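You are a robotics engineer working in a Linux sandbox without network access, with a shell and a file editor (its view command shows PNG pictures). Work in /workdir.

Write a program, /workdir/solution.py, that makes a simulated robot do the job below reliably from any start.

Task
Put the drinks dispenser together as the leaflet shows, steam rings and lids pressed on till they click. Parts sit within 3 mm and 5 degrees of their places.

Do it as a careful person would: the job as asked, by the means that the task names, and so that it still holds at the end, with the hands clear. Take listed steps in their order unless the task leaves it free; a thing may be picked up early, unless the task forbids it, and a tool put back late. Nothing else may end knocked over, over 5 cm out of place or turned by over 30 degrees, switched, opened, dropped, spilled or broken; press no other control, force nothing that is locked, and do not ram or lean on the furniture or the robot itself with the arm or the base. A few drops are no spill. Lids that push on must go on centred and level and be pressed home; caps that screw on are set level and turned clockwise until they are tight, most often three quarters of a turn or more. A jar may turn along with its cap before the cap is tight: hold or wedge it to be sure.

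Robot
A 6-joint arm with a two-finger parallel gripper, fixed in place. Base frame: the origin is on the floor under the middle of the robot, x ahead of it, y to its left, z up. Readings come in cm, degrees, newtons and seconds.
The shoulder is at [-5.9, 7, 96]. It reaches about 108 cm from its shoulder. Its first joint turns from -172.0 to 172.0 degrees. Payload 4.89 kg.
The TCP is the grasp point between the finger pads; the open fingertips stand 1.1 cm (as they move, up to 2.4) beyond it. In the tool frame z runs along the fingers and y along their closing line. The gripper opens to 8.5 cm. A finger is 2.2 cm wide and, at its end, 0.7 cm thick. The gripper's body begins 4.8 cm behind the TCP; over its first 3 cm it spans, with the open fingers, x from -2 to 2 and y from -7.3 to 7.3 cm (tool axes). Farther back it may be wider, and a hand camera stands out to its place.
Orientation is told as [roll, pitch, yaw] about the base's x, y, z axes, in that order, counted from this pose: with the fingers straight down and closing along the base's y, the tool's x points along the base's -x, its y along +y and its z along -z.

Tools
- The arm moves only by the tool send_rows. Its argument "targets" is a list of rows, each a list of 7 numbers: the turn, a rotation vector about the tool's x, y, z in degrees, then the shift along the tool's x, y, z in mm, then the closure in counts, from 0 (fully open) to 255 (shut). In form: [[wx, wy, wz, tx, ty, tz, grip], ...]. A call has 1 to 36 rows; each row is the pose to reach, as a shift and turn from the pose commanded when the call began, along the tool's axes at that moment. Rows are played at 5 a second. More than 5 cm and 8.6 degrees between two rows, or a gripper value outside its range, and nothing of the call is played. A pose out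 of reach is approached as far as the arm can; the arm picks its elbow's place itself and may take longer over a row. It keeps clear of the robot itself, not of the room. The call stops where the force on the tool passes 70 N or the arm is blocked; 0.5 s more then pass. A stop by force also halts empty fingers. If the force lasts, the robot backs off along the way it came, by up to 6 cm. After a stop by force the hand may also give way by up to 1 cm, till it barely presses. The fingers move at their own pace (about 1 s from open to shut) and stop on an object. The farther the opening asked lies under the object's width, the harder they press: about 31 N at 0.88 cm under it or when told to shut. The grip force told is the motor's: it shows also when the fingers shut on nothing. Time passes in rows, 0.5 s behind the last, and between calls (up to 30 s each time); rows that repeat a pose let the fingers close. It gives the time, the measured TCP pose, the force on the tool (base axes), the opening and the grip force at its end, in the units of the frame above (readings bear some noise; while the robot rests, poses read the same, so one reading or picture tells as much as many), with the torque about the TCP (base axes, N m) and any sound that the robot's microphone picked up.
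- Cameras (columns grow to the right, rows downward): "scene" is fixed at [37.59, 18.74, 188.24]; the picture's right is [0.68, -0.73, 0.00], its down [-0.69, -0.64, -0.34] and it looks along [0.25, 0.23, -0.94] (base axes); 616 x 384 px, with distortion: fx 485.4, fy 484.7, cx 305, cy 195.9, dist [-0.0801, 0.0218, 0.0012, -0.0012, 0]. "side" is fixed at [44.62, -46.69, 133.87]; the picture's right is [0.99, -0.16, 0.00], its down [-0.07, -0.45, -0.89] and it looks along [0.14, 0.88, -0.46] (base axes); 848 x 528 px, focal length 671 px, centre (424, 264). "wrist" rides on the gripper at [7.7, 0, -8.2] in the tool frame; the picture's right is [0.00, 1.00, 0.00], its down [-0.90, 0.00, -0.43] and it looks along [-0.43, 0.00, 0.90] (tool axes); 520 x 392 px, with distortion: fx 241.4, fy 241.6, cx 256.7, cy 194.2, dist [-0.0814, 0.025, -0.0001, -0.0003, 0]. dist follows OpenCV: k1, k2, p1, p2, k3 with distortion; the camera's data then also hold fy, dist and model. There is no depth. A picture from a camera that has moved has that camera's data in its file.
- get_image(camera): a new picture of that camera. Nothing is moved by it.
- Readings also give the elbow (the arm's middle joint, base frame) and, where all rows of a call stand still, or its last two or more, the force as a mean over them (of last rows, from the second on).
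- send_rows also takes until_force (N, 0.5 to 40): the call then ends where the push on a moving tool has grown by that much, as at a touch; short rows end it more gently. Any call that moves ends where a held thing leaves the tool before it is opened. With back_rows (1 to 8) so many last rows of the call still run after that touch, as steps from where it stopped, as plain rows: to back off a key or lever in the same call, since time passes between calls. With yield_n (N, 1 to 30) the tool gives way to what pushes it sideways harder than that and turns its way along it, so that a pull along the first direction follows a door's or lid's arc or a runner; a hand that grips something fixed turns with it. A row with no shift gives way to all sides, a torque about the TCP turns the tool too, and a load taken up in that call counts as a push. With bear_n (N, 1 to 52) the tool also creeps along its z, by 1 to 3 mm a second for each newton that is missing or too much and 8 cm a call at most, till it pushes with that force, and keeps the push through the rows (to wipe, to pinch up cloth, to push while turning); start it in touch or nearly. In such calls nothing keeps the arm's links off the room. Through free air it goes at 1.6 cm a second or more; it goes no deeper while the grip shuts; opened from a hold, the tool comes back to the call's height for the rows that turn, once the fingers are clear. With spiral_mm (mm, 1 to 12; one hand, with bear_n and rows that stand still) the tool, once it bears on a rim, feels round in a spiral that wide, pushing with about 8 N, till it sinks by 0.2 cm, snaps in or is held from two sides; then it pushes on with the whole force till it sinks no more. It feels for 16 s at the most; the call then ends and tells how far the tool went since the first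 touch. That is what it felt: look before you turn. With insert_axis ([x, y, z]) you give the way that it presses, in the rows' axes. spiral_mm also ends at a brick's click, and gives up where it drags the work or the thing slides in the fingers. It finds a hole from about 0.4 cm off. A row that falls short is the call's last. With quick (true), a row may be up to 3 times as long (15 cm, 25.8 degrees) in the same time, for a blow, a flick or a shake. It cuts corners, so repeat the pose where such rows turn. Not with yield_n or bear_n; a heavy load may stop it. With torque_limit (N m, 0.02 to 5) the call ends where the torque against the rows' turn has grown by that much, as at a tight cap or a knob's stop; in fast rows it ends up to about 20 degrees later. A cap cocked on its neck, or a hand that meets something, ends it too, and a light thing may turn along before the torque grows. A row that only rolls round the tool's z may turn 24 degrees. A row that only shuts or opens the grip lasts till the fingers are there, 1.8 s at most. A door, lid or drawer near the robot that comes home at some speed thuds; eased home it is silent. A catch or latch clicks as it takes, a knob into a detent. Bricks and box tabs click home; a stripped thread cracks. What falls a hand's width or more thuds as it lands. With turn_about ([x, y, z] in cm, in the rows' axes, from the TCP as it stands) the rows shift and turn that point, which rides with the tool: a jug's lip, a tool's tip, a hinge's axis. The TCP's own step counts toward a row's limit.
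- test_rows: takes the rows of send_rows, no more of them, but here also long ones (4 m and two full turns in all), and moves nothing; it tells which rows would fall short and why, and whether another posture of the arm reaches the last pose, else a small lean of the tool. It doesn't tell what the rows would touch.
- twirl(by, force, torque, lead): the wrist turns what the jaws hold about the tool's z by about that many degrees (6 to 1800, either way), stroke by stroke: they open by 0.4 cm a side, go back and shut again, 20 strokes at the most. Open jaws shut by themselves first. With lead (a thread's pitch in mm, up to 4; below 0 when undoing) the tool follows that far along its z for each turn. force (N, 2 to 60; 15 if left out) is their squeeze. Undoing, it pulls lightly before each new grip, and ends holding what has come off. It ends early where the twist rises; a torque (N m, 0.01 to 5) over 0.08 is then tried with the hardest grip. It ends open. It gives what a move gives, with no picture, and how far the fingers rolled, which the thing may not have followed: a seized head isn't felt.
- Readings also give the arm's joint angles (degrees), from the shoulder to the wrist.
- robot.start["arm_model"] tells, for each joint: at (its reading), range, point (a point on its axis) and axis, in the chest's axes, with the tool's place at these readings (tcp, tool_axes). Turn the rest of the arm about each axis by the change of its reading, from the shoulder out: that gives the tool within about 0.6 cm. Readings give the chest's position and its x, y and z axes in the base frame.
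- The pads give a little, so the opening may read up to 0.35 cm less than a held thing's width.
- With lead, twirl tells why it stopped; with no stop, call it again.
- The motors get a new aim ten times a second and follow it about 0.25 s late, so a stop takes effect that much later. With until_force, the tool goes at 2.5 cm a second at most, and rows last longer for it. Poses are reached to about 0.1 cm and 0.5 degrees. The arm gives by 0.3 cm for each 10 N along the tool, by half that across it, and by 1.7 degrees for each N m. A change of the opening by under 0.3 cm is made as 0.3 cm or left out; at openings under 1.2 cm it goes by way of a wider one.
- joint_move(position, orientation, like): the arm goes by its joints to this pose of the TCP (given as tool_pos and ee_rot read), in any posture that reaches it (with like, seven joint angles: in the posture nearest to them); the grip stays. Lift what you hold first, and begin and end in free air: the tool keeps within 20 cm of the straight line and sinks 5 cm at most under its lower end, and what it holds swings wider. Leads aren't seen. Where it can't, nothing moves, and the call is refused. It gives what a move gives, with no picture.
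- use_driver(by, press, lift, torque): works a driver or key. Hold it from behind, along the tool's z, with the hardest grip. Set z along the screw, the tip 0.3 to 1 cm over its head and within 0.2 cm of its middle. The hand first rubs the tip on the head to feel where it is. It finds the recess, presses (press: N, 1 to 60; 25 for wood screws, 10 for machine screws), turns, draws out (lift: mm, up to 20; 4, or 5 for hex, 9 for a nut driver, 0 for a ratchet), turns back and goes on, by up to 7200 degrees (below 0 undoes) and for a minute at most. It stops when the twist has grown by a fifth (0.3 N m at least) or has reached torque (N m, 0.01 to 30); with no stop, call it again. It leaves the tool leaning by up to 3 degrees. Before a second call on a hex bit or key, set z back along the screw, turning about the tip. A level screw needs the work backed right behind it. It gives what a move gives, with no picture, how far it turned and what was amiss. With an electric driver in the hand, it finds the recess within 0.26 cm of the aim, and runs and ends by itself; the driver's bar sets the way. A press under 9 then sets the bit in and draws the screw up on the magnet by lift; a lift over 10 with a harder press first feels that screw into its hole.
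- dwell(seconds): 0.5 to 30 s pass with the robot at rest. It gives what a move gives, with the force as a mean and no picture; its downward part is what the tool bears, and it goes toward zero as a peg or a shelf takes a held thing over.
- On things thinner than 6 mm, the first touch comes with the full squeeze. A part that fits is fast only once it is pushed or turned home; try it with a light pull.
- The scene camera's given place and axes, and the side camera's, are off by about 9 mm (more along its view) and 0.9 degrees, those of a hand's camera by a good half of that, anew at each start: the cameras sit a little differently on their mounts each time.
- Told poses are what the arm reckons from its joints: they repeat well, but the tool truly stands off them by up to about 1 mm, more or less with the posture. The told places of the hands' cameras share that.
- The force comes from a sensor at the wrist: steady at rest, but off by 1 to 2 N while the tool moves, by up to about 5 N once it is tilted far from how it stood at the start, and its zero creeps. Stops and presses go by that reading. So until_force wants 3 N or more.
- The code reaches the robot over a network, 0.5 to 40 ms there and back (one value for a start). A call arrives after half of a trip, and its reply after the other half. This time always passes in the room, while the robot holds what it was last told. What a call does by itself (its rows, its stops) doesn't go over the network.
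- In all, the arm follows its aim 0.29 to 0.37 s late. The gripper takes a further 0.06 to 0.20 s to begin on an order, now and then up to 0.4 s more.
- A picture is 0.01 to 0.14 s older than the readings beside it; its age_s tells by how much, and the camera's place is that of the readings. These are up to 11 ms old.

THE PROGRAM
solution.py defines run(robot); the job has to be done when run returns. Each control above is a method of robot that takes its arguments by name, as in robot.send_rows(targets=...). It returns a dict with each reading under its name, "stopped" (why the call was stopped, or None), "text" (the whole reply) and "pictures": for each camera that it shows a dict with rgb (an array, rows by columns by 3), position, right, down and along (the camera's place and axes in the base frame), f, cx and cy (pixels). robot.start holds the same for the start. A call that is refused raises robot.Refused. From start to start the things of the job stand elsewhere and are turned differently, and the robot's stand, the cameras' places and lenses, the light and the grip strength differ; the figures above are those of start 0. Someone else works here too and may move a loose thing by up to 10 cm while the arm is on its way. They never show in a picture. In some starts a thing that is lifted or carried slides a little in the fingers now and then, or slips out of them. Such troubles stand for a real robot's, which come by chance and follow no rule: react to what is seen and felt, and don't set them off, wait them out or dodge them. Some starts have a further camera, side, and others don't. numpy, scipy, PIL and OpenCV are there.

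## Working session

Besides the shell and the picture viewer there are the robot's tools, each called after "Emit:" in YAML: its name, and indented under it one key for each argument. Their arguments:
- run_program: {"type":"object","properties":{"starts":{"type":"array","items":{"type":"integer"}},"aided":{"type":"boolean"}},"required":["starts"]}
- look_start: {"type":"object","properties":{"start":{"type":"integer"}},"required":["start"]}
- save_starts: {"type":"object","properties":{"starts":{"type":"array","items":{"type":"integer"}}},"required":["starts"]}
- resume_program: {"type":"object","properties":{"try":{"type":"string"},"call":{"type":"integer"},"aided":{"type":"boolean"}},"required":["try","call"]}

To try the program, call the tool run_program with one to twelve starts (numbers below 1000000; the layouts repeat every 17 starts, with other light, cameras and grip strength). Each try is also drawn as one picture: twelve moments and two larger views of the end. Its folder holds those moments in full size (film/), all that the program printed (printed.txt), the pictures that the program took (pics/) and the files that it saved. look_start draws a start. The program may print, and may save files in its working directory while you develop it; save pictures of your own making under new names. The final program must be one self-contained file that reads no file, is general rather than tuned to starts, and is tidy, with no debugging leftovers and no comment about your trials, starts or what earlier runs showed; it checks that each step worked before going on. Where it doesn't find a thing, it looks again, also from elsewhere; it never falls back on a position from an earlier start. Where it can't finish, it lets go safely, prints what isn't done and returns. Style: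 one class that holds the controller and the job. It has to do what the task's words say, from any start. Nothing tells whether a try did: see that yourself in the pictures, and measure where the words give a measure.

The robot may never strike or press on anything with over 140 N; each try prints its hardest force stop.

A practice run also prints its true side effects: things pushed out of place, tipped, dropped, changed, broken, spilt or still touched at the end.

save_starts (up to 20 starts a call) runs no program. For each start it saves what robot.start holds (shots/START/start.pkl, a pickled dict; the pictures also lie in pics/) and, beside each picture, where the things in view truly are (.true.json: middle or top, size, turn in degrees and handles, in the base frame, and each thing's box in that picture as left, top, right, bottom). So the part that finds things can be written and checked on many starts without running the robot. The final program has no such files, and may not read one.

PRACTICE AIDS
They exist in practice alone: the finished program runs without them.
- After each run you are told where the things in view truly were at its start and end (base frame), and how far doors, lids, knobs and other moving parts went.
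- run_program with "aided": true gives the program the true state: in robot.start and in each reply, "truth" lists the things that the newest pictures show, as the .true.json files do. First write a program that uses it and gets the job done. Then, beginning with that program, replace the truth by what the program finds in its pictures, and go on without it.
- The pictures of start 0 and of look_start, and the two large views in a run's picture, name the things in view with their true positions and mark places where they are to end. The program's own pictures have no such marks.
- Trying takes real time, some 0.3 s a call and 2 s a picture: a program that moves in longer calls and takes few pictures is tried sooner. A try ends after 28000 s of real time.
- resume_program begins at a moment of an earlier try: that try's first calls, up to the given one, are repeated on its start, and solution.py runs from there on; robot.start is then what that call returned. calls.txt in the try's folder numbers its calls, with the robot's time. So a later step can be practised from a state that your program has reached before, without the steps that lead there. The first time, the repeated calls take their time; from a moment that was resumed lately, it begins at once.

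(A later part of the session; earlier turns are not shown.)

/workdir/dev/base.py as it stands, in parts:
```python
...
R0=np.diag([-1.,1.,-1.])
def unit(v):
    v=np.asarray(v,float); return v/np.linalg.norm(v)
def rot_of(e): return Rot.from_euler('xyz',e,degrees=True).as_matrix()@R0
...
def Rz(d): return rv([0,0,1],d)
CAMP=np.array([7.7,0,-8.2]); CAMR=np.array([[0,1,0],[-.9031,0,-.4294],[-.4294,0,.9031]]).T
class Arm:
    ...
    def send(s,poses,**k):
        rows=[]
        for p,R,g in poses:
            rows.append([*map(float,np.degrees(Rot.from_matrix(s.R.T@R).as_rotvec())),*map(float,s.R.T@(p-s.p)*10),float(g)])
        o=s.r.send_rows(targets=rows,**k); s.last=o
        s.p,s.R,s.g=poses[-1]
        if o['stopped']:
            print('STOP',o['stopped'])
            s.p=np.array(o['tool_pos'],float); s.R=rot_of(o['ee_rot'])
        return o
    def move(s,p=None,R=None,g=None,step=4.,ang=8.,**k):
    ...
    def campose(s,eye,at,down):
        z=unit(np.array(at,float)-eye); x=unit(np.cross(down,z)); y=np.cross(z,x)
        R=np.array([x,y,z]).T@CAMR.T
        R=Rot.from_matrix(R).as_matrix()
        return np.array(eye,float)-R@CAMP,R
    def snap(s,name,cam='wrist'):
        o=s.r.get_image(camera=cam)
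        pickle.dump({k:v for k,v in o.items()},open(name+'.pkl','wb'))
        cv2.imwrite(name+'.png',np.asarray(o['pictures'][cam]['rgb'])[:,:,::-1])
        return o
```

Emit:
run_program:
  starts: [0]
  aided: true

```text
start 0: the program ran to its end; ended at 10 s after 8 calls; force stops 0; side effects: none; picture: runs/003_start0/film.png
truly, at the start (base frame, cm): drinks dispenser body middle [66.8, 50.3, 81.9], turned -38.0 degrees; drip pan middle [92.5, 33.8, 75.7], turned -45.0 degrees; drip grid middle [84.3, 27.0, 75.5], turned -45.0 degrees; red nozzle middle [81.2, 39.5, 76.6], turned -45.0 degrees; mixing funnel middle [73.1, 28.6, 76.7], turned -45.0 degrees; orange canister middle [55.2, 68.6, 78.3], turned -45.0 degrees; powder stirrer middle [31.9, 80.8, 76.8], turned -39.0 degrees; red nozzle middle [84.9, 35.8, 76.6], turned -45.0 degrees; mixing funnel middle [79.5, 22.2, 76.7], turned -45.0 degrees; cocoa canister middle [48.8, 75.0, 78.3], turned -45.0 degrees; powder stirrer middle [40.9, 67.0, 77.8], turned -45.0 degrees; red nozzle middle [86.9, 7.4, 75.6], turned 99.0 degrees; mixing funnel middle [90.6, 11.6, 76.3], turned -129.0 degrees; tea canister middle [42.4, 81.3, 78.3], turned -45.0 degrees; powder stirrer middle [48.9, 48.3, 76.0], turned -132.0 degrees; steam ring middle [68.3, 23.8, 75.7], turned -45.0 degrees
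truly, at the end (base frame, cm): drinks dispenser body middle [66.8, 50.3, 81.9], turned -38.0 degrees; drip pan middle [92.5, 33.8, 75.7], turned -45.0 degrees; drip grid middle [84.3, 27.0, 75.5], turned -45.0 degrees; red nozzle middle [81.2, 39.5, 76.6], turned -45.0 degrees; mixing funnel middle [73.1, 28.6, 76.7], turned -45.0 degrees; orange canister middle [55.2, 68.6, 78.3], turned -45.0 degrees; powder stirrer middle [31.9, 80.8, 76.8], turned -39.0 degrees; red nozzle middle [84.9, 35.8, 76.6], turned -45.0 degrees; mixing funnel middle [79.5, 22.2, 76.7], turned -45.0 degrees; cocoa canister middle [48.8, 75.0, 78.3], turned -45.0 degrees; powder stirrer middle [40.9, 67.0, 77.8], turned -45.0 degrees; red nozzle middle [86.9, 7.4, 75.6], turned 99.0 degrees; mixing funnel middle [90.6, 11.6, 76.3], turned -129.0 degrees; tea canister middle [42.4, 81.3, 78.3], turned -45.0 degrees; powder stirrer middle [48.9, 48.3, 76.0], turned -132.0 degrees; steam ring middle [68.3, 23.8, 75.7], turned -45.0 degrees
p_z': [73.5, 79.0]}, {'name': 'tea canister', 'centre': [42.4, 81.3, 78.3], 'size': [5.4, 12.8, 6.6], 'yaw': -45.0, 'tilt': 0, 'foot_top_z': [75.0, 81.6]}, {'name': 'powder stirrer', 'centre': [48.9, 48.3, 76.0], 'size': [3.8, 3.8, 5.7], 'yaw': -132.0, 'tilt': 86, 'foot_top_z': [73.1, 78.9]}, {'name': 'steam ring', 'centre': [68.3, 23.8, 75.7], 'size': [5.2, 5.2, 1.4], 'yaw': -45.0, 'tilt': 0, 'foot_top_z': [75.0, 76.4]}]
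1.0594213008880615 dict_keys(['stopped', 'text', 't', 'tool_pos', 'ee_rot', 'ft_force', 'moment', 'gripper_width', 'gripper_force', 'joint angles', 'elbow', "joints allow a turn about the tool's z of", 'chest position', 'chest axes', 'truth', 'pictures']) t: 2.0
tool_pos: [40.02, 49.95, 112.0]
ee_rot: [0.0, -0.1, 45.1]
ft_force: [-0.2, -0.2, -0.3]
moment: [0.01, -0.02, 0.0]
gripper_width: 8.51
gripper_force: 0.0
joint angles: [43.0, 13.2, 0.0, 78.5, 91.8, 90.0, -2.2]
elbow: [12.71, 7.11, 137.4]
joints allow a turn about the tool's z of: [170.0, -170.0]
chest position: [-0.01, -0.0, 96.0]
chest axes: [[1.0, -0.0001, 0.0], [0.0001, 1.0, 0.0], [0.0, 0.0, 1.0]] <class 'dict'> []
0.6337957382202148 taken
t: 4.3
tool_pos: [53.12, 67.54, 111.88]
ee_rot: [0.0, -0.2, 45.1]
ft_force: [0.1, -0.5, -0.1]
moment: [0.07, 0.01, -0.01]
gripper_width: 8.51
gripper_force: 0.2
joint angles: [45.7, 59.6, 0.0, 2.2, 62.0, 90.0, 0.6]
elbow: [31.1, 26.69, 117.51]
out of reach, approached as far as the arm can: row 7 (row 7: joint 3 at its end (1 is at the shoulder); short by 3.1 cm and 0.0 degrees)
joints allow a turn about the tool's z of: [170.0, -170.0]
chest position: [-0.01, -0.0, 96.0]
chest axes: [[1.0, 0.0, 0.0], [0.0, 1.0, 0.0], [0.0, 0.0, 1.0]]
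t: 7.8
tool_pos: [73.17, 22.58, 99.81]
ee_rot: [0.2, -0.3, 45.1]
ft_force: [0.2, 0.2, -0.3]
moment: [-0.04, 0.04, 0.01]
gripper_width: 8.51
gripper_force: 0.0
joint angles: [7.6, 30.1, 0.0, 72.9, 103.1, 89.7, -37.5]
elbow: [27.01, 3.52, 132.8]
joints allow a turn about the tool's z of: [210.0, -130.0]
chest position: [-0.01, -0.01, 96.0]
chest axes: [[1.0, -0.0001, 0.0], [0.0001, 1.0, 0.0], [0.0, 0.0, 1.0]]
t: 9.9
tool_pos: [58.15, 42.56, 111.84]
ee_rot: [-0.1, -0.3, 45.1]
ft_force: [0.1, -0.5, -0.2]
moment: [0.08, 0.03, -0.01]
gripper_width: 8.51
gripper_force: 0.0
joint angles: [27.7, 23.1, 0.0, 65.6, 89.0, 90.0, -17.3]
elbow: [20.41, 8.4, 135.11]
joints allow a turn about the tool's z of: [190.0, -150.0]
chest position: [-0.02, -0.0, 96.0]
chest axes: [[1.0, 0.0001, 0.0], [-0.0001, 1.0, 0.0], [0.0, 0.0, 1.0]]
```

```bash
cd /workdir; ls -R runs/003_start0; cat runs/003_start0/calls.txt; python3 -c "
import cv2,numpy as np
s=[cv2.imread(f'runs/003_start0/a{i}.png') for i in range(4)]
cv2.imwrite('/tmp/a.png',cv2.resize(np.vstack([np.hstack(s[:2]),np.hstack(s[2:])]),None,fx=1.5,fy=1.5,interpolation=cv2.INTER_CUBIC))"
```

```text
runs/003_start0:
a0.pkl
a0.png
a1.pkl
a1.png
a2.pkl
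a2.png
a3.pkl
a3.png
calls.txt
film
film.png
pics
printed.txt
solution.py

runs/003_start0/film:
00_0s.png
01_0s.png
02_0s.png
03_8s.png
04_8s.png
05_8s.png
06_8s.png
07_8s.png
08_8s.png
09_10s.png
10_10s.png
11_10s.png

runs/003_start0/pics:
000_scene.json
000_scene.png
000_side.json
000_side.png
000_wrist.json
000_wrist.png
002_wrist.json
002_wrist.png
004_wrist.json
004_wrist.png
007_wrist.json
007_wrist.png
009_wrist.json
009_wrist.png
1 2.0 s send_rows
2 2.0 s get_image
3 4.3 s send_rows
4 4.3 s get_image
5 7.8 s send_rows
6 7.8 s get_image
7 9.9 s send_rows
8 9.9 s get_image
```

View /tmp/a.png

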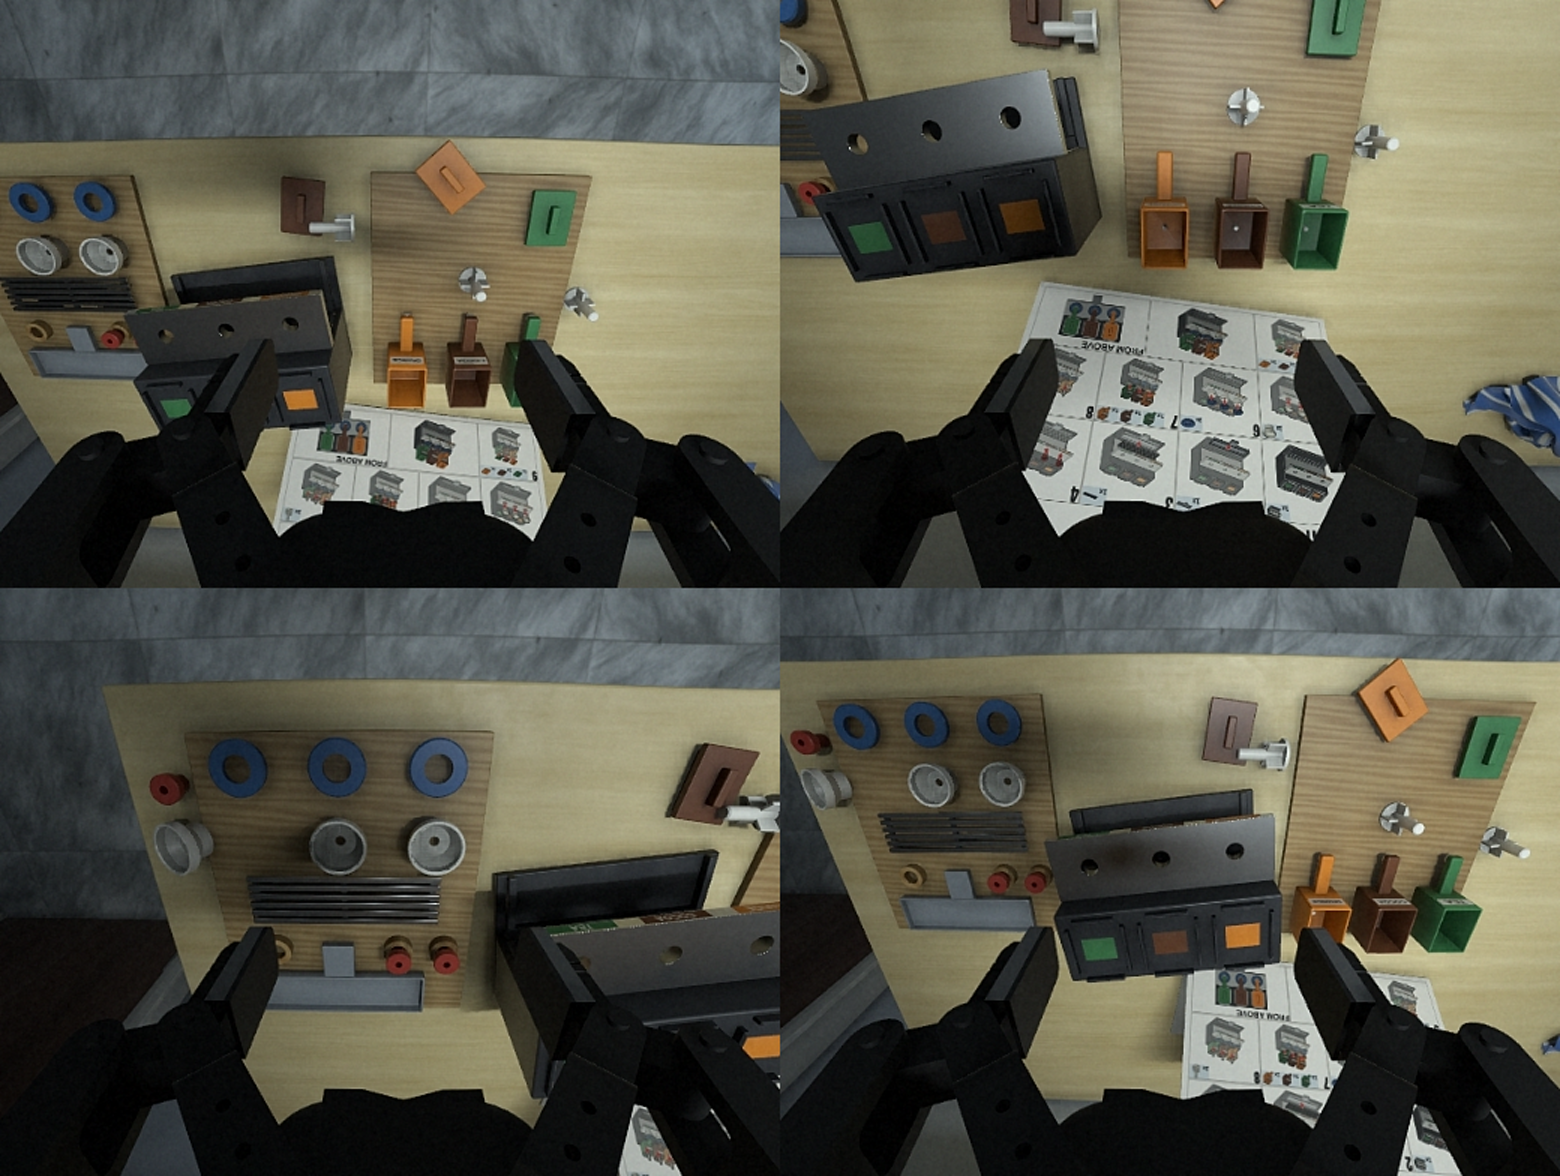

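```bash
cd /workdir; cat dev/base.py > solution.py; cat >> solution.py <<'EOF'
def run(robot):
    a=Arm(robot)
    o=a.move([40,50,112],Rz(45)@R0)
    BL=np.array([48.9,97.1,74]);BR=np.array([75.3,64.8,74]);TL=np.array([61.4,104.2,102.6]);TR=np.array([86.7,72.5,102.2])
    U=(BR-BL+TR-TL)/2;V=(TL-BL+TR-BR)/2;N=unit(np.cross(U,V))
    print(N)
    k=0
    for v,us,d,lift in [(.74,[.125,.375,.625,.875],12.5,0),(.45,[.875,.625,.375,.125],12.5,0),(.16,[.125,.45,.8],13,5)]:
        for u in us:
            at=(BL+BR)/2+U*(u-.5)+V*v
            eye=at+N*(d+1.5)+unit(V)*lift
            p,R=a.campose(eye,at+unit(V)*3,unit(V))
            print(k,p,'clear',(p-at)@N)
            o=a.move(p,R)
            if 'reach' in o['text']: print(o['text'])
            a.snap(f'l{k}');k+=1
EOF
```

```text
(no output)
```

Emit:
run_program:
  starts: [0]

```text
start 0: the program ran to its end; ended at 21 s after 23 calls; force stops 0; side effects: none; picture: runs/004_start0/film.png
truly, at the start (base frame, cm): drinks dispenser body middle [66.8, 50.3, 81.9], turned -38.0 degrees; drip pan middle [92.5, 33.8, 75.7], turned -45.0 degrees; drip grid middle [84.3, 27.0, 75.5], turned -45.0 degrees; red nozzle middle [81.2, 39.5, 76.6], turned -45.0 degrees; mixing funnel middle [73.1, 28.6, 76.7], turned -45.0 degrees; orange canister middle [55.2, 68.6, 78.3], turned -45.0 degrees; powder stirrer middle [31.9, 80.8, 76.8], turned -39.0 degrees; red nozzle middle [84.9, 35.8, 76.6], turned -45.0 degrees; mixing funnel middle [79.5, 22.2, 76.7], turned -45.0 degrees; cocoa canister middle [48.8, 75.0, 78.3], turned -45.0 degrees; powder stirrer middle [40.9, 67.0, 77.8], turned -45.0 degrees; red nozzle middle [86.9, 7.4, 75.6], turned 99.0 degrees; mixing funnel middle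 [90.6, 11.6, 76.3], turned -129.0 degrees; tea canister middle [42.4, 81.3, 78.3], turned -45.0 degrees; powder stirrer middle [48.9, 48.3, 76.0], turned -132.0 degrees; steam ring middle [68.3, 23.8, 75.7], turned -45.0 degrees
truly, at the end (base frame, cm): drinks dispenser body middle [66.8, 50.3, 81.9], turned -38.0 degrees; drip pan middle [92.5, 33.8, 75.7], turned -45.0 degrees; drip grid middle [84.3, 27.0, 75.5], turned -45.0 degrees; red nozzle middle [81.2, 39.5, 76.6], turned -45.0 degrees; mixing funnel middle [73.1, 28.6, 76.7], turned -45.0 degrees; orange canister middle [55.2, 68.6, 78.3], turned -45.0 degrees; powder stirrer middle [31.9, 80.8, 76.8], turned -39.0 degrees; red nozzle middle [84.9, 35.8, 76.6], turned -45.0 degrees; mixing funnel middle [79.5, 22.2, 76.7], turned -45.0 degrees; cocoa canister middle [48.8, 75.0, 78.3], turned -45.0 degrees; powder stirrer middle [40.9, 67.0, 77.8], turned -45.0 degrees; red nozzle middle [86.9, 7.4, 75.6], turned 99.0 degrees; mixing funnel middle [90.6, 11.6, 76.3], turned -129.0 degrees; tea canister middle [42.4, 81.3, 78.3], turned -45.0 degrees; powder stirrer middle [48.9, 48.3, 76.0], turned -132.0 degrees; steam ring middle [68.3, 23.8, 75.7], turned -45.0 degrees
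[-0.69694402 -0.56575428  0.44067122]
0 [ 60.40290137  97.33231721 101.9816364 ] clear 4.245118500781137
t: 5.4
tool_pos: [57.17, 89.74, 103.51]
ee_rot: [3.0, -42.5, 36.5]
ft_force: [2.1, 1.5, -2.5]
moment: [-0.05, 0.13, 0.11]
gripper_width: 8.51
gripper_force: 0.2
joint angles: [55.1, 75.4, 0.0, 3.0, 120.1, 99.5, 13.8]
elbow: [29.0, 34.1, 106.72]
out of reach, approached as far as the arm can: row 12 (row 12: joint 3 at its end (1 is at the shoulder); short by 0.8 cm and 1.0 degrees)
joints allow a turn about the tool's z of: [160.0, -180.0]
chest position: [-0.01, -0.0, 96.0]
chest axes: [[1.0, 0.0, 0.0], [0.0, 1.0, 0.0], [0.0, 0.0, 1.0]]
1 [ 66.86540137  89.33231721 101.9316364 ] clear 4.2451185007811425
2 [ 73.32790137  81.33231721 101.8816364 ] clear 4.2451185007811505
3 [ 79.79040137  73.33231721 101.8316364 ] clear 4.2451185007811505
4 [76.32490137 71.18631721 93.5956364 ] clear 4.2451185007811505
5 [69.86240137 79.18631721 93.6456364 ] clear 4.2451185007811425
6 [63.39990137 87.18631721 93.6956364 ] clear 4.245118500781137
7 [56.93740137 95.18631721 93.7456364 ] clear 4.245118500781137
8 [54.55111521 93.81939708 86.34307812] clear 3.41947288325281
9 [62.95236521 83.41939708 86.27807812] clear 3.41947288325281
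10 [71.99986521 72.21939708 86.20807812] clear 3.419472883252805
```

```bash
cd /workdir; python3 -c "
import cv2,numpy as np
s=[cv2.imread(f'runs/004_start0/l{i}.png')[::-1,::-1][40:,60:460] for i in range(11)]
s.append(s[0]*0)
cv2.imwrite('/tmp/a.png',np.vstack([np.hstack(s[:4]),np.hstack(s[4:8][::-1]),np.hstack(s[8:])]))"
```

```text
(no output)
```

View /tmp/a.png

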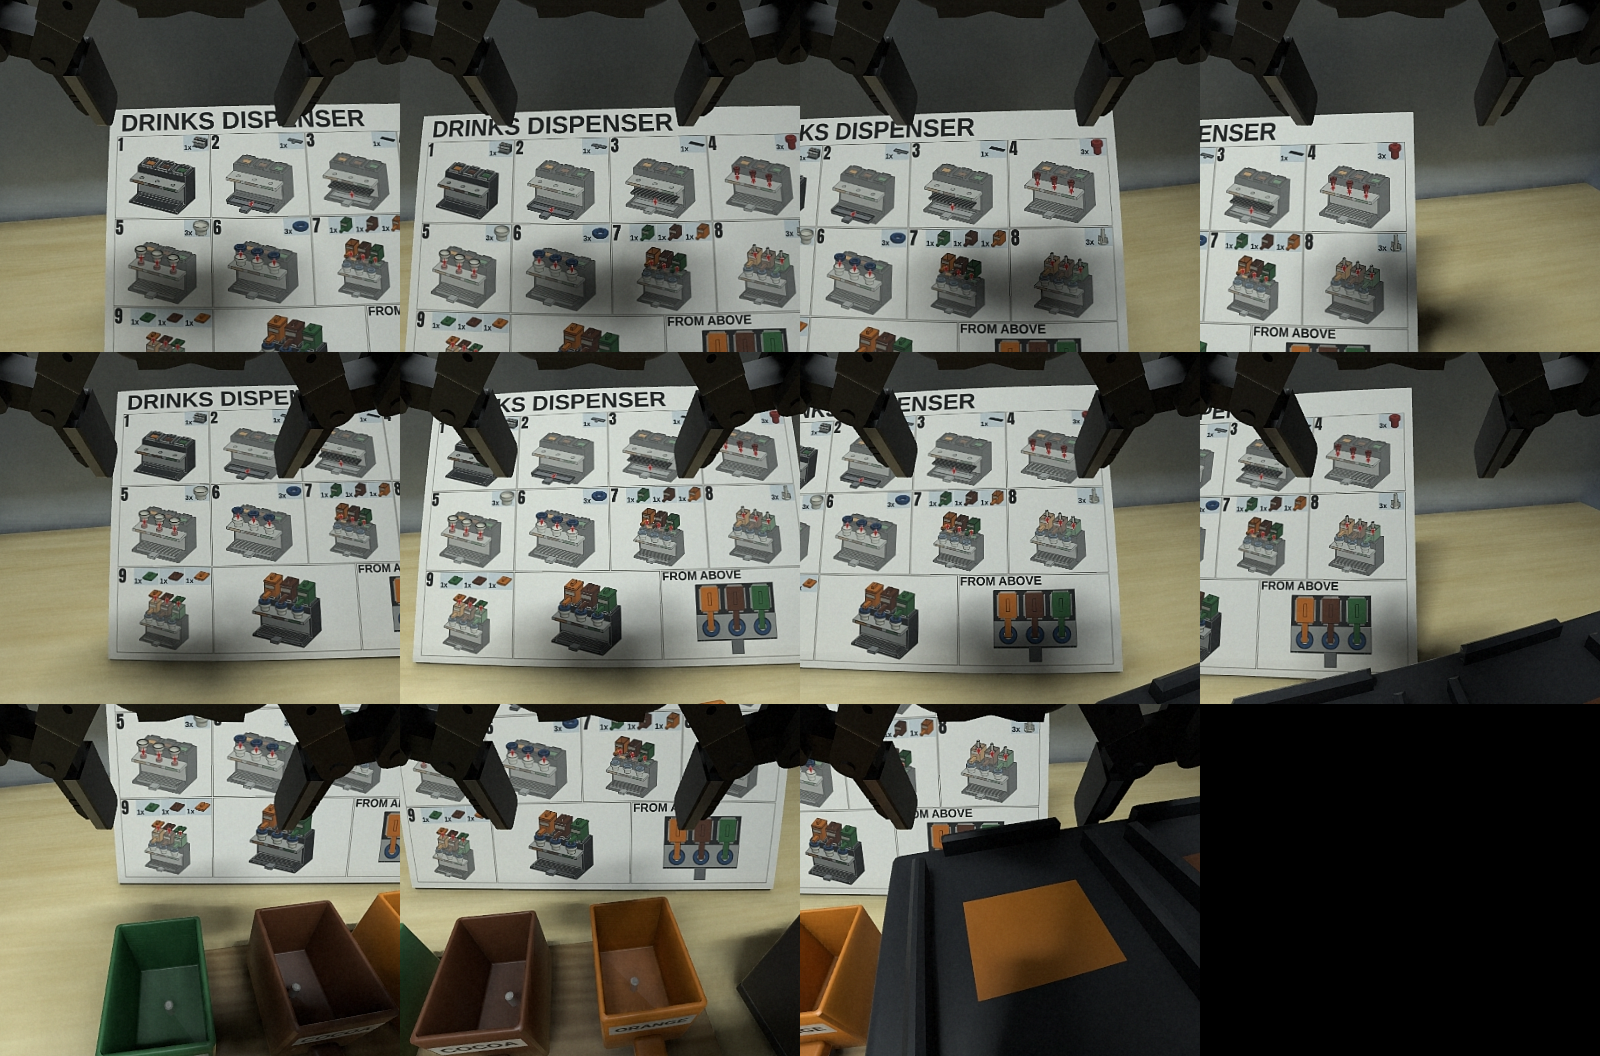

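```bash
cd /workdir; python3 - <<'EOF'
s=open('dev/base.py').read()
s=s.replace("if o['stopped']:\n            print('STOP',o['stopped'])","if o['stopped'] or 'out of reach' in o['text']:\n            print('STOP',o['stopped'],'reach' in o['text'])")
open('dev/base.py','w').write(s)
EOF
cat dev/base.py > solution.py; cat >> solution.py <<'EOF'
def run(robot):
    a=Arm(robot)
    o=a.move([40,50,112],Rz(45)@R0)
    BL=np.array([48.9,97.1,74]);BR=np.array([75.3,64.8,74]);TL=np.array([61.4,104.2,102.6]);TR=np.array([86.7,72.5,102.2])
    U=(BR-BL+TR-TL)/2;V=(TL-BL+TR-BR)/2;N=unit(np.cross(U,V))
    k=0
    for v,us,d,lift in [(.74,[.375,.625,.875],12,0),(.45,[.875,.625,.375,.125],12,0),(.16,[.125,.45,.7],12,5)]:
        for u in us:
            at=(BL+BR)/2+U*(u-.5)+V*v
            eye=at+N*(d+1.5)+unit(V)*lift
            p,R=a.campose(eye,at+unit(V)*3,unit(V))
            o=a.move(p,R)
            a.snap(f'l{k}');k+=1
EOF
```

```text
(no output)
```

Emit:
run_program:
  starts: [0]
  aided: true

```text
start 0: the program ran to its end; ended at 17 s after 21 calls; force stops 0; side effects: none; picture: runs/005_start0/film.png
truly, at the start (base frame, cm): drinks dispenser body middle [66.8, 50.3, 81.9], turned -38.0 degrees; drip pan middle [92.5, 33.8, 75.7], turned -45.0 degrees; drip grid middle [84.3, 27.0, 75.5], turned -45.0 degrees; red nozzle middle [81.2, 39.5, 76.6], turned -45.0 degrees; mixing funnel middle [73.1, 28.6, 76.7], turned -45.0 degrees; orange canister middle [55.2, 68.6, 78.3], turned -45.0 degrees; powder stirrer middle [31.9, 80.8, 76.8], turned -39.0 degrees; red nozzle middle [84.9, 35.8, 76.6], turned -45.0 degrees; mixing funnel middle [79.5, 22.2, 76.7], turned -45.0 degrees; cocoa canister middle [48.8, 75.0, 78.3],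 turned -45.0 degrees; powder stirrer middle [40.9, 67.0, 77.8], turned -45.0 degrees; red nozzle middle [86.9, 7.4, 75.6], turned 99.0 degrees; mixing funnel middle [90.6, 11.6, 76.3], turned -129.0 degrees; tea canister middle [42.4, 81.3, 78.3], turned -45.0 degrees; powder stirrer middle [48.9, 48.3, 76.0], turned -132.0 degrees; steam ring middle [68.3, 23.8, 75.7], turned -45.0 degrees
truly, at the end (base frame, cm): drinks dispenser body middle [66.8, 50.3, 81.9], turned -38.0 degrees; drip pan middle [92.5, 33.8, 75.7], turned -45.0 degrees; drip grid middle [84.3, 27.0, 75.5], turned -45.0 degrees; red nozzle middle [81.2, 39.5, 76.6], turned -45.0 degrees; mixing funnel middle [73.1, 28.6, 76.7], turned -45.0 degrees; orange canister middle [55.2, 68.6, 78.3], turned -45.0 degrees; powder stirrer middle [31.9, 80.8, 76.8], turned -39.0 degrees; red nozzle middle [84.9, 35.8, 76.6], turned -45.0 degrees; mixing funnel middle [79.5, 22.2, 76.7], turned -45.0 degrees; cocoa canister middle [48.8, 75.0, 78.3], turned -45.0 degrees; powder stirrer middle [40.9, 67.0, 77.8], turned -45.0 degrees; red nozzle middle [86.9, 7.4, 75.6], turned 99.0 degrees; mixing funnel middle [90.6, 11.6, 76.3], turned -129.0 degrees; tea canister middle [42.4, 81.3, 78.3], turned -45.0 degrees; powder stirrer middle [48.9, 48.3, 76.0], turned -132.0 degrees; steam ring middle [68.3, 23.8, 75.7], turned -45.0 degrees
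STOP None True
STOP None True
STOP None True
```

```bash
cd /workdir; python3 -c "
import cv2,numpy as np
s=[cv2.resize(cv2.imread(f'runs/005_start0/l{i}.png')[::-1,::-1][150:350,160:360],None,fx=2,fy=2,interpolation=cv2.INTER_CUBIC) for i in range(10)]
s+=[s[0]*0]*2
cv2.imwrite('/tmp/a.png',np.vstack([np.hstack(s[:4]),np.hstack(s[4:8]),np.hstack(s[8:])]))"
```

```text
(no output)
```

View /tmp/a.png

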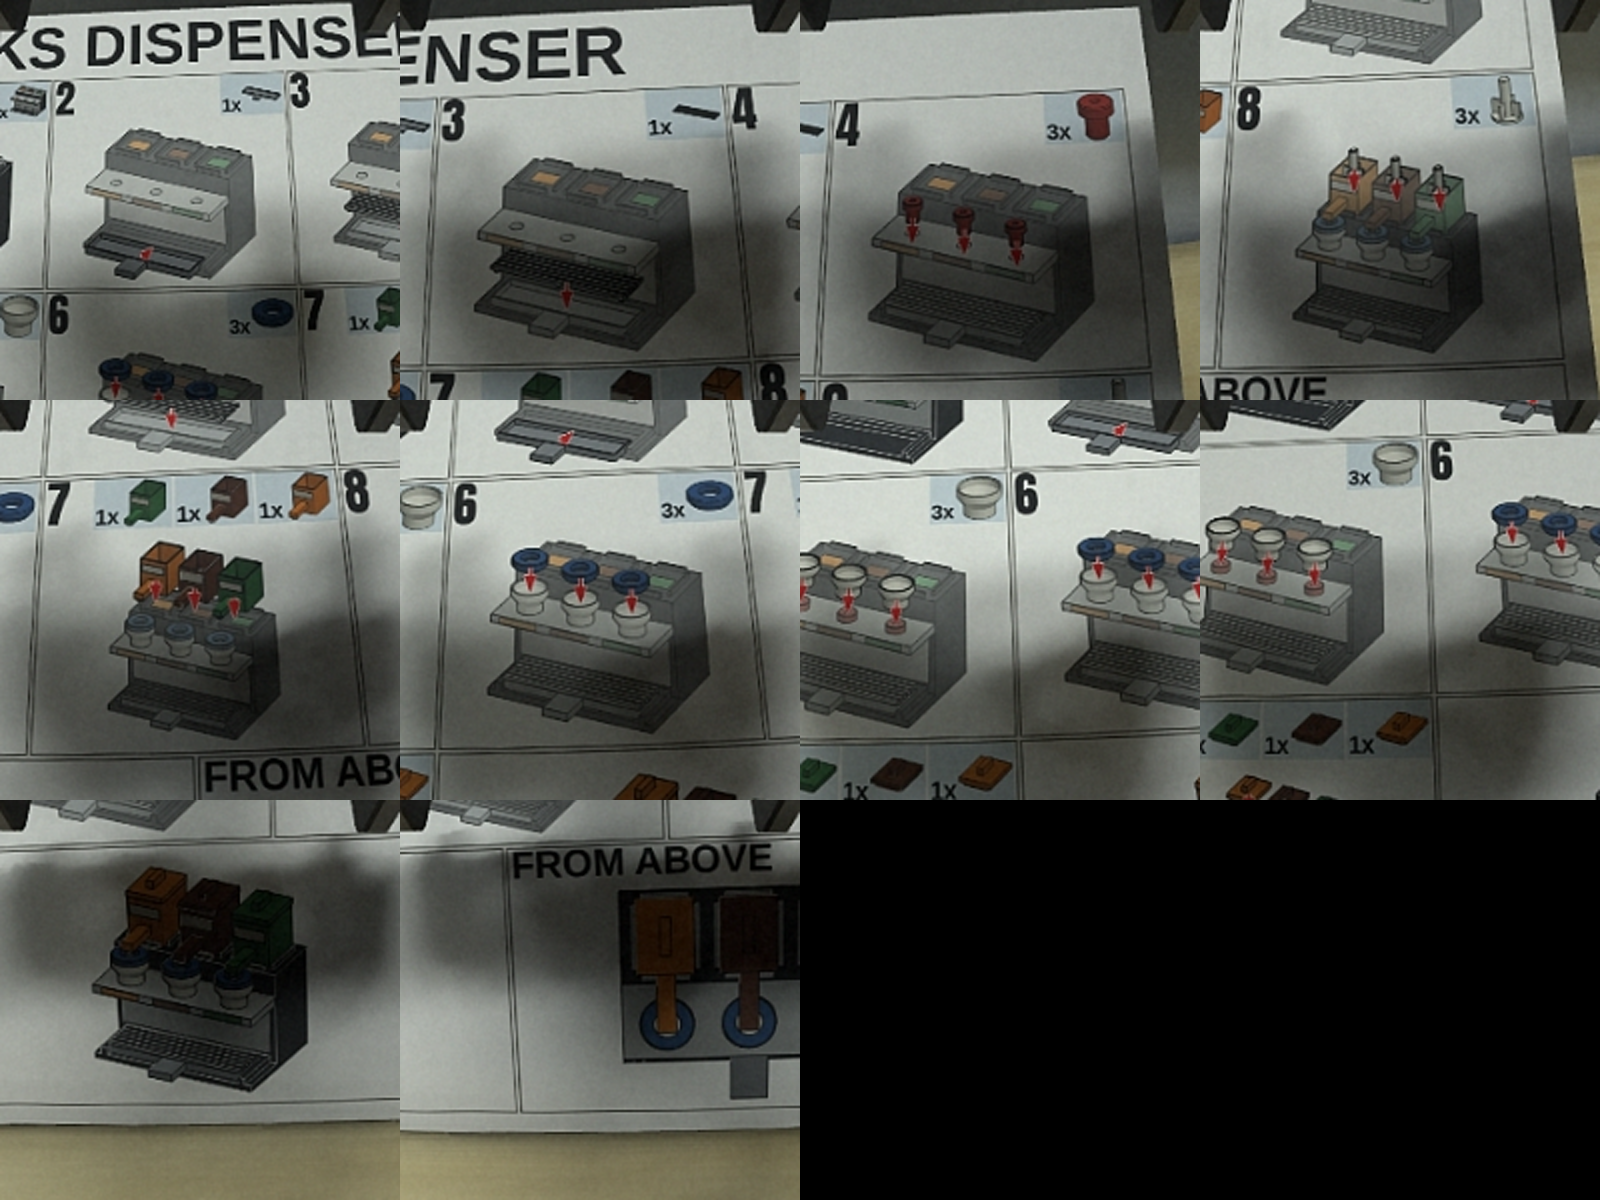

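Emit:
save_starts:
  starts: [17,18,19,20,21,22,23,24,25,26,27,28,29,30,31,32,33]

```text
shots/17: start.pkl, pics/000_scene.true.json, pics/000_wrist.true.json, pics/000_side.true.json
shots/18: start.pkl, pics/000_scene.true.json, pics/000_wrist.true.json, pics/000_side.true.json
shots/19: start.pkl, pics/000_scene.true.json, pics/000_wrist.true.json, pics/000_side.true.json
shots/20: start.pkl, pics/000_scene.true.json, pics/000_wrist.true.json, pics/000_side.true.json
shots/21: start.pkl, pics/000_scene.true.json, pics/000_wrist.true.json, pics/000_side.true.json
shots/22: start.pkl, pics/000_scene.true.json, pics/000_wrist.true.json, pics/000_side.true.json
shots/23: start.pkl, pics/000_scene.true.json, pics/000_wrist.true.json, pics/000_side.true.json
shots/24: start.pkl, pics/000_scene.true.json, pics/000_wrist.true.json, pics/000_side.true.json
shots/25: start.pkl, pics/000_scene.true.json, pics/000_wrist.true.json, pics/000_side.true.json
shots/26: start.pkl, pics/000_scene.true.json, pics/000_wrist.true.json, pics/000_side.true.json
shots/27: start.pkl, pics/000_scene.true.json, pics/000_wrist.true.json, pics/000_side.true.json
shots/28: start.pkl, pics/000_scene.true.json, pics/000_wrist.true.json, pics/000_side.true.json
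shots/29: start.pkl, pics/000_scene.true.json, pics/000_wrist.true.json, pics/000_side.true.json
shots/30: start.pkl, pics/000_scene.true.json, pics/000_wrist.true.json, pics/000_side.true.json
shots/31: start.pkl, pics/000_scene.true.json, pics/000_wrist.true.json, pics/000_side.true.json
shots/32: start.pkl, pics/000_scene.true.json, pics/000_wrist.true.json, pics/000_side.true.json
shots/33: start.pkl, pics/000_scene.true.json, pics/000_wrist.true.json, pics/000_side.true.json
```

```bash
cd /workdir; python3 -c "
import json,pickle,numpy as np
for i in list(range(0,3))+list(range(17,34)):
    d=pickle.load(open(f'shots/{i}/start.pkl','rb'))
    T=json.load(open(f'shots/{i}/pics/000_scene.true.json'))['things']
    w=d['pictures']['wrist']
    print(i,i%17,d['tool_pos'],[(t['centre'],t['yaw']) for t in T[:2]],list(d['pictures']),w['f'],w['cx'],w['dist'][0],d['arm_model']['point'][0],int(w['rgb'].mean()))
"
python3 -c "
import json,pickle,numpy as np
for i in range(17):
    T={}
    for c in ['scene','side','wrist']:
        for t in json.load(open(f'/workdir/shots/{i}/pics/000_{c}.true.json'))['things']:
            T[(t['name'],tuple(t['centre']))]=t
    print(i,' '.join('%s:%.0f%s'%(t['name'].split()[-1][:3],np.hypot(t['centre'][0]-6,t['centre'][1]),'/%d'%t['tilt'] if t['tilt'] else '') for t in T.values() if np.hypot(t['centre'][0]-6,t['centre'][1])>84 or t['tilt'] or 'body' in t['name']))
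"
```

```text
0 0 [17.88, 46.72, 106.96] [([66.8, 50.3, 81.9], -38.0), ([92.5, 33.8, 75.7], -45.0)] ['scene', 'wrist', 'side'] 241.4 256.7 -0.0814 [6.0, 0.0, 0.0] 76
1 1 [40.07, 19.91, 112.54] [([60.2, 57.6, 81.9], -43.0), ([85.4, 40.9, 75.7], -45.0)] ['scene', 'wrist', 'side'] 241.4 256.7 -0.0814 [6.0, 0.0, 0.0] 83
2 2 [7.98, 57.13, 111.79] [([67.4, 56.0, 81.9], 54.0), ([89.0, 37.3, 75.7], -45.0)] ['scene', 'wrist', 'side'] 241.4 256.7 -0.0814 [6.0, 0.0, 0.0] 89
17 0 [55.1, 33.04, 112.86] [([66.8, 50.3, 81.9], -38.0), ([92.5, 33.8, 75.7], -45.0)] ['scene', 'wrist', 'side'] 241.4 256.7 -0.0814 [6.0, 0.0, 0.0] 65
18 1 [46.87, 9.77, 115.41] [([60.2, 57.6, 81.9], -43.0), ([85.4, 40.9, 75.7], -45.0)] ['scene', 'wrist', 'side'] 241.4 256.7 -0.0814 [6.0, 0.0, 0.0] 60
19 2 [18.45, 45.35, 110.04] [([67.4, 56.0, 81.9], 54.0), ([89.0, 37.3, 75.7], -45.0)] ['scene', 'wrist', 'side'] 241.4 256.7 -0.0814 [6.0, 0.0, 0.0] 70
20 3 [50.01, 12.6, 113.34] [([56.3, 42.5, 81.9], -131.0), ([81.9, 30.3, 75.7], -45.0)] ['scene', 'wrist', 'side'] 241.4 256.7 -0.0814 [6.0, 0.0, 0.0] 77
21 4 [52.46, -1.45, 114.24] [([61.7, 53.6, 81.9], -133.0), ([92.5, 40.9, 75.7], -45.0)] ['scene', 'wrist', 'side'] 241.4 256.7 -0.0814 [6.0, 0.0, 0.0] 61
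22 5 [39.47, 50.34, 107.63] [([57.2, 41.6, 81.9], 139.0), ([81.9, 23.2, 75.7], -45.0)] ['scene', 'wrist', 'side'] 241.4 256.7 -0.0814 [6.0, 0.0, 0.0] 93
23 6 [54.33, 31.56, 110.12] [([60.4, 48.6, 81.9], -152.0), ([85.4, 33.8, 75.7], -45.0)] ['scene', 'wrist', 'side'] 241.4 256.7 -0.0814 [6.0, 0.0, 0.0] 90
24 7 [32.84, 34.25, 113.15] [([58.5, 57.1, 81.9], -45.0), ([85.4, 40.9, 75.7], -45.0)] ['scene', 'wrist', 'side'] 241.4 256.7 -0.0814 [6.0, 0.0, 0.0] 78
25 8 [34.88, 51.86, 108.79] [([60.4, 45.5, 81.9], -42.0), ([86.3, 27.1, 75.7], -50.0)] ['scene', 'wrist', 'side'] 241.4 256.7 -0.0814 [6.0, 0.0, 0.0] 83
26 9 [46.86, -8.64, 106.2] [([58.2, 50.1, 81.9], -125.0), ([87.9, 37.7, 75.7], -40.0)] ['scene', 'wrist', 'side'] 241.4 256.7 -0.0814 [6.0, 0.0, 0.0] 67
27 10 [55.98, 12.86, 111.13] [([67.0, 49.7, 81.9], -47.0), ([92.5, 33.8, 75.7], -45.0)] ['scene', 'wrist', 'side'] 241.4 256.7 -0.0814 [6.0, 0.0, 0.0] 59
28 11 [54.29, -14.01, 112.54] [([69.5, -27.9, 81.9], -136.0), ([52.3, -54.9, 75.7], -135.0)] ['scene', 'wrist', 'side'] 241.4 256.7 -0.0814 [6.0, 0.0, 0.0] 76
29 12 [55.58, 6.79, 110.99] [([56.0, 46.2, 81.9], -46.0), ([80.5, 28.8, 75.7], -44.0)] ['scene', 'wrist', 'side'] 241.4 256.7 -0.0814 [6.0, 0.0, 0.0] 55
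30 13 [32.08, 37.77, 113.63] [([66.1, 49.5, 81.9], -50.0), ([92.5, 33.8, 75.7], -45.0)] ['scene', 'wrist', 'side'] 241.4 256.7 -0.0814 [6.0, 0.0, 0.0] 69
31 14 [53.46, 16.78, 109.21] [([57.6, 50.3, 81.9], -51.0), ([81.9, 30.3, 75.7], -45.0)] ['scene', 'wrist', 'side'] 241.4 256.7 -0.0814 [6.0, 0.0, 0.0] 69
32 15 [28.99, 49.92, 105.39] [([69.6, 61.1, 81.9], 153.0), ([92.5, 40.9, 75.7], -45.0)] ['scene', 'wrist', 'side'] 241.4 256.7 -0.0814 [6.0, 0.0, 0.0] 67
33 16 [54.36, 28.98, 112.26] [([65.6, 43.0, 81.9], -45.0), ([92.5, 26.7, 75.7], -45.0)] ['scene', 'wrist', 'side'] 241.4 256.7 -0.0814 [6.0, 0.0, 0.0] 87
0 bod:79 pan:93 noz:85 can:84 sti:85 noz:87 can:86 fun:85/24 can:89 sti:65/86
1 bod:79 pan:89 can:87 noz:92/76 can:89 noz:95 can:93
2 bod:83 pan:91 can:86 can:88 noz:87 fun:94 can:92
3 bod:66 fun:85/18 can:91
4 bod:77 pan:96 gri:85 noz:81/77 can:90 sti:88/101 noz:103/77 can:92 noz:95 can:102
5 bod:66 noz:84/77
6 bod:73 pan:86 noz:85 noz:91/180 can:86
7 bod:78 pan:89 noz:76/55 can:90 sti:89 noz:86 can:89 noz:88 can:96
8 bod:71 pan:85 fun:84/72 noz:84 can:86
9 bod:72 pan:90 noz:77/77 fun:90 can:89 sti:85/17 can:88 can:98
10 bod:79 pan:93 noz:85 can:84 noz:91 can:86 can:94 rin:77/23
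11 bod:69 sti:89 can:88 can:94
12 bod:68 fun:85 noz:83/76
13 bod:78 pan:93 noz:88 can:84 noz:85 can:86 fun:100 can:89
14 bod:72 noz:85
15 bod:88 pan:96 gri:85 noz:88 can:90 sti:91 noz:90 can:92 noz:99 fun:91 can:96
16 bod:73 pan:91 noz:85/76 noz:90 noz:99
```

```bash
cd /workdir; cat > dev/kin.py <<'EOF'
import numpy as np
# planar model: base (6,0), shoulder z 96
def ik(p,R,flip=False):
    z=R[:,2]; w=p-24.2*z-np.array([6,0,96.])
    r=np.hypot(w[0],w[1])
    if r<14: return None
    q1=np.arctan2(w[1],w[0])-np.arcsin(13.4/r)
    er=np.array([np.cos(q1),np.sin(q1),0]); et=np.array([-er[1],er[0],0])
    l=np.cross(z,et); n=np.linalg.norm(l)
    if n<1e-3: return None
    l=l/n*(-1 if flip else 1)
    w1=w-10*l; a,b=w1@er,w1[2]; d=np.hypot(a,b)
    c=(d*d-42.5**2-39.2**2)/(2*42.5*39.2)
    if abs(c)>1: return None
    q4=np.arccos(c); q2=np.arctan2(a,b)-np.arctan2(39.2*np.sin(q4),42.5+39.2*c)
    q5=q2+q4+np.arctan2(l[2],l@er)
    q6=np.arctan2(n,z@et)*(-1 if flip else 1)
    q7=np.arctan2(-R[:,1]@l*-1,-R[:,0]@l)
    return np.degrees([q1,q2,q4,q5,q6,q7]),d
if __name__=='__main__':
    from base import *
    for p,e,q in [([17.88,46.72,106.96],[0,0,0],[59.6,-3.0,103.7,100.7,90.0,59.6]),([73.17,22.58,99.81],[.2,-.3,45.1],[7.6,30.1,72.9,103.1,89.7,-37.5]),([57.17,89.74,103.51],[3.0,-42.5,36.5],[55.1,75.4,3.0,120.1,99.5,13.8])]:
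        print(ik(np.array(p),rot_of(e)),q)
EOF
cd dev; python3 kin.py
```

```text
(array([ 59.59410442,  -2.98161725, 103.68806612, 100.70644887,
        90.        ,  59.59410442]), np.float64(50.54126607746082)) [59.6, -3.0, 103.7, 100.7, 90.0, 59.6]
(array([  7.56194588,  30.08620946,  72.86386223, 103.06609855,
        89.65862402, -37.53823207]), np.float64(65.76200144242196)) [7.6, 30.1, 72.9, 103.1, 89.7, -37.5]
(array([ 55.08974665,  76.12553287,   1.37637993, 119.20877968,
        99.52457866,  13.78751002]), np.float64(81.69411631927645)) [55.1, 75.4, 3.0, 120.1, 99.5, 13.8]
```

```bash
cd /workdir; (cat dev/base.py; sed '/__main__/,$d' dev/kin.py) > dev/base2.py; cat >> dev/base2.py <<'EOF'
def viewpose(at,d,az,el,off=12):
    """camera sits at azimuth az (deg, from the target), elevation el; the target appears off degrees above the picture's middle"""
    h=np.array([np.cos(np.radians(az)),np.sin(np.radians(az)),0]);e=np.radians(el)
    eye=np.array(at,float)+d*(h*np.cos(e)+np.array([0,0,np.sin(e)]))
    e2=np.radians(el-off); z=-(h*np.cos(e2)+np.array([0,0,np.sin(e2)])); x=np.cross([0,0,1.],-h); y=np.cross(z,x)
    R=Rot.from_matrix(np.array([x,y,z]).T@CAMR.T).as_matrix()
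    return eye-R@CAMP,R
def hop(a,p,R,z=100):
    if ik(p,R) is None: print('no ik',p); return False
    top=max(z,min(a.p[2],p[2]))
    if np.linalg.norm(p[:2]-a.p[:2])>3:
        def inn(q,RR):
            q=np.array([q[0],q[1],max(top,q[2])])
            while ik(q,RR) is None or ik(q,RR)[1]>81.3: q[:2]-=unit(q[:2]-[6,0])*.5
            return q
        a.move(inn(a.p,a.R)); a.move(inn(p,R),R)
    a.move(p,R); return True
EOF
cat dev/base2.py > solution.py; cat >> solution.py <<'EOF'
def run(robot):
    a=Arm(robot)
    a.move([50,10,112],Rz(-9)@R0)
    a.move([50,-10,103],Rz(-9)@R0);a.snap('g0','side')
    a.move(R=Rz(81)@R0);a.snap('g1','side')
    a.move(g=255);a.move();a.move();a.snap('g2','side');a.snap('g3')
    a.move(g=0);a.move([50,10,108],Rz(45)@R0)
    V=[('body',[64,47,84],24,232,60),('body',[64,47,84],24,232,88),('body',[63,46,79],24,232,35),('body',[63,46,81],26,190,45),('body',[63,46,81],26,275,45),
       ('body',[66,50,86],22,300,75),('body',[66,50,86],22,160,75),
       ('bayR',[70,39,76],16,225,35),('bayR',[70,39,76],16,200,50),('bayL',[55,51,76],17,232,50),
       ('top',[68,53,89],15,232,88),('top',[68,53,89],16,232,55),('top',[68,53,89],16,290,60),
       ('pan',[91,32,76],19,225,65),('pan',[91,32,76],19,190,55),('pan',[88,30,76],18,225,40),
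       ('grid',[84,27,76],16,225,88),('grid',[84,27,76],17,260,50),
       ('noz',[84,36,77],17,240,60),('noz',[87,7.4,76],15,200,85),('noz',[87,7.4,76],15,200,30),
       ('fun',[79.5,22.2,77],15,225,88),('fun',[79.5,22.2,77],15,225,45),('fun',[90.6,11.6,76],15,260,30),
       ('ring',[74.7,17.4,76],14,225,88),('ring',[74.7,17.4,76],14,225,25),
       ('can',[49,75,79],19,225,85),('can',[49,75,79],18,225,45),('can',[42,81,79],17,170,35),('can',[44,83,79],16,210,72),
       ('sti',[40.9,67,78],15,225,85),('sti',[40.9,67,78],15,225,35),('sti',[48.9,48.3,76],15,180,50),('sti',[48.9,48.3,76],14,130,30),
       ('lid',[27,70,76],15,225,88),('lid',[27,70,76],15,225,22),('lid',[27,70,76],15,160,25),('lid',[36,55,76],15,225,15)]
    for k,(n,at,d,az,el) in enumerate(V):
        p,R=viewpose(at,d,az,el)
        if hop(a,p,R,z=98): a.snap(f'{k:02d}{n}')
EOF
```

```text
(no output)
```

Emit:
run_program:
  starts: [0]

```text
start 0: the program ran to its end; ended at 169 s after 136 calls; force stops 0; side effects: none; picture: runs/007_start0/film.png
truly, at the start (base frame, cm): drinks dispenser body middle [66.8, 50.3, 81.9], turned -38.0 degrees; drip pan middle [92.5, 33.8, 75.7], turned -45.0 degrees; drip grid middle [84.3, 27.0, 75.5], turned -45.0 degrees; red nozzle middle [81.2, 39.5, 76.6], turned -45.0 degrees; mixing funnel middle [73.1, 28.6, 76.7], turned -45.0 degrees; orange canister middle [55.2, 68.6, 78.3], turned -45.0 degrees; powder stirrer middle [31.9, 80.8, 76.8], turned -39.0 degrees; red nozzle middle [84.9, 35.8, 76.6], turned -45.0 degrees; mixing funnel middle [79.5, 22.2, 76.7], turned -45.0 degrees; cocoa canister middle [48.8, 75.0, 78.3], turned -45.0 degrees; powder stirrer middle [40.9, 67.0, 77.8], turned -45.0 degrees; red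 nozzle middle [86.9, 7.4, 75.6], turned 99.0 degrees; mixing funnel middle [90.6, 11.6, 76.3], turned -129.0 degrees; tea canister middle [42.4, 81.3, 78.3], turned -45.0 degrees; powder stirrer middle [48.9, 48.3, 76.0], turned -132.0 degrees; steam ring middle [68.3, 23.8, 75.7], turned -45.0 degrees
truly, at the end (base frame, cm): drinks dispenser body middle [68.3, 51.7, 81.9], turned -28.0 degrees; drip pan middle [92.5, 33.8, 75.7], turned -45.0 degrees; drip grid middle [84.3, 27.0, 75.5], turned -45.0 degrees; red nozzle middle [81.2, 39.5, 76.6], turned -45.0 degrees; mixing funnel middle [73.1, 28.6, 76.7], turned -45.0 degrees; orange canister middle [55.2, 68.6, 78.3], turned -45.0 degrees; powder stirrer middle [31.9, 80.8, 76.8], turned -39.0 degrees; red nozzle middle [84.9, 35.8, 76.6], turned -45.0 degrees; mixing funnel middle [79.5, 22.2, 76.7], turned -45.0 degrees; cocoa canister middle [48.8, 75.0, 78.3], turned -45.0 degrees; powder stirrer middle [40.9, 67.0, 77.8], turned -45.0 degrees; red nozzle middle [86.9, 7.4, 75.6], turned 99.0 degrees; mixing funnel middle [90.6, 11.6, 76.3], turned -129.0 degrees; tea canister middle [42.4, 81.3, 78.3], turned -45.0 degrees; powder stirrer middle [48.9, 48.3, 76.0], turned -132.0 degrees; steam ring middle [68.3, 23.8, 75.7], turned -45.0 degrees
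no ik [71.3238486  57.2543322  94.42759124]
no ik [87.79286814 30.79286814 82.42698207]
no ik [52.36494086 78.36494086 88.68748438]
no ik [46.93116676 84.69230992 86.65650994]
```

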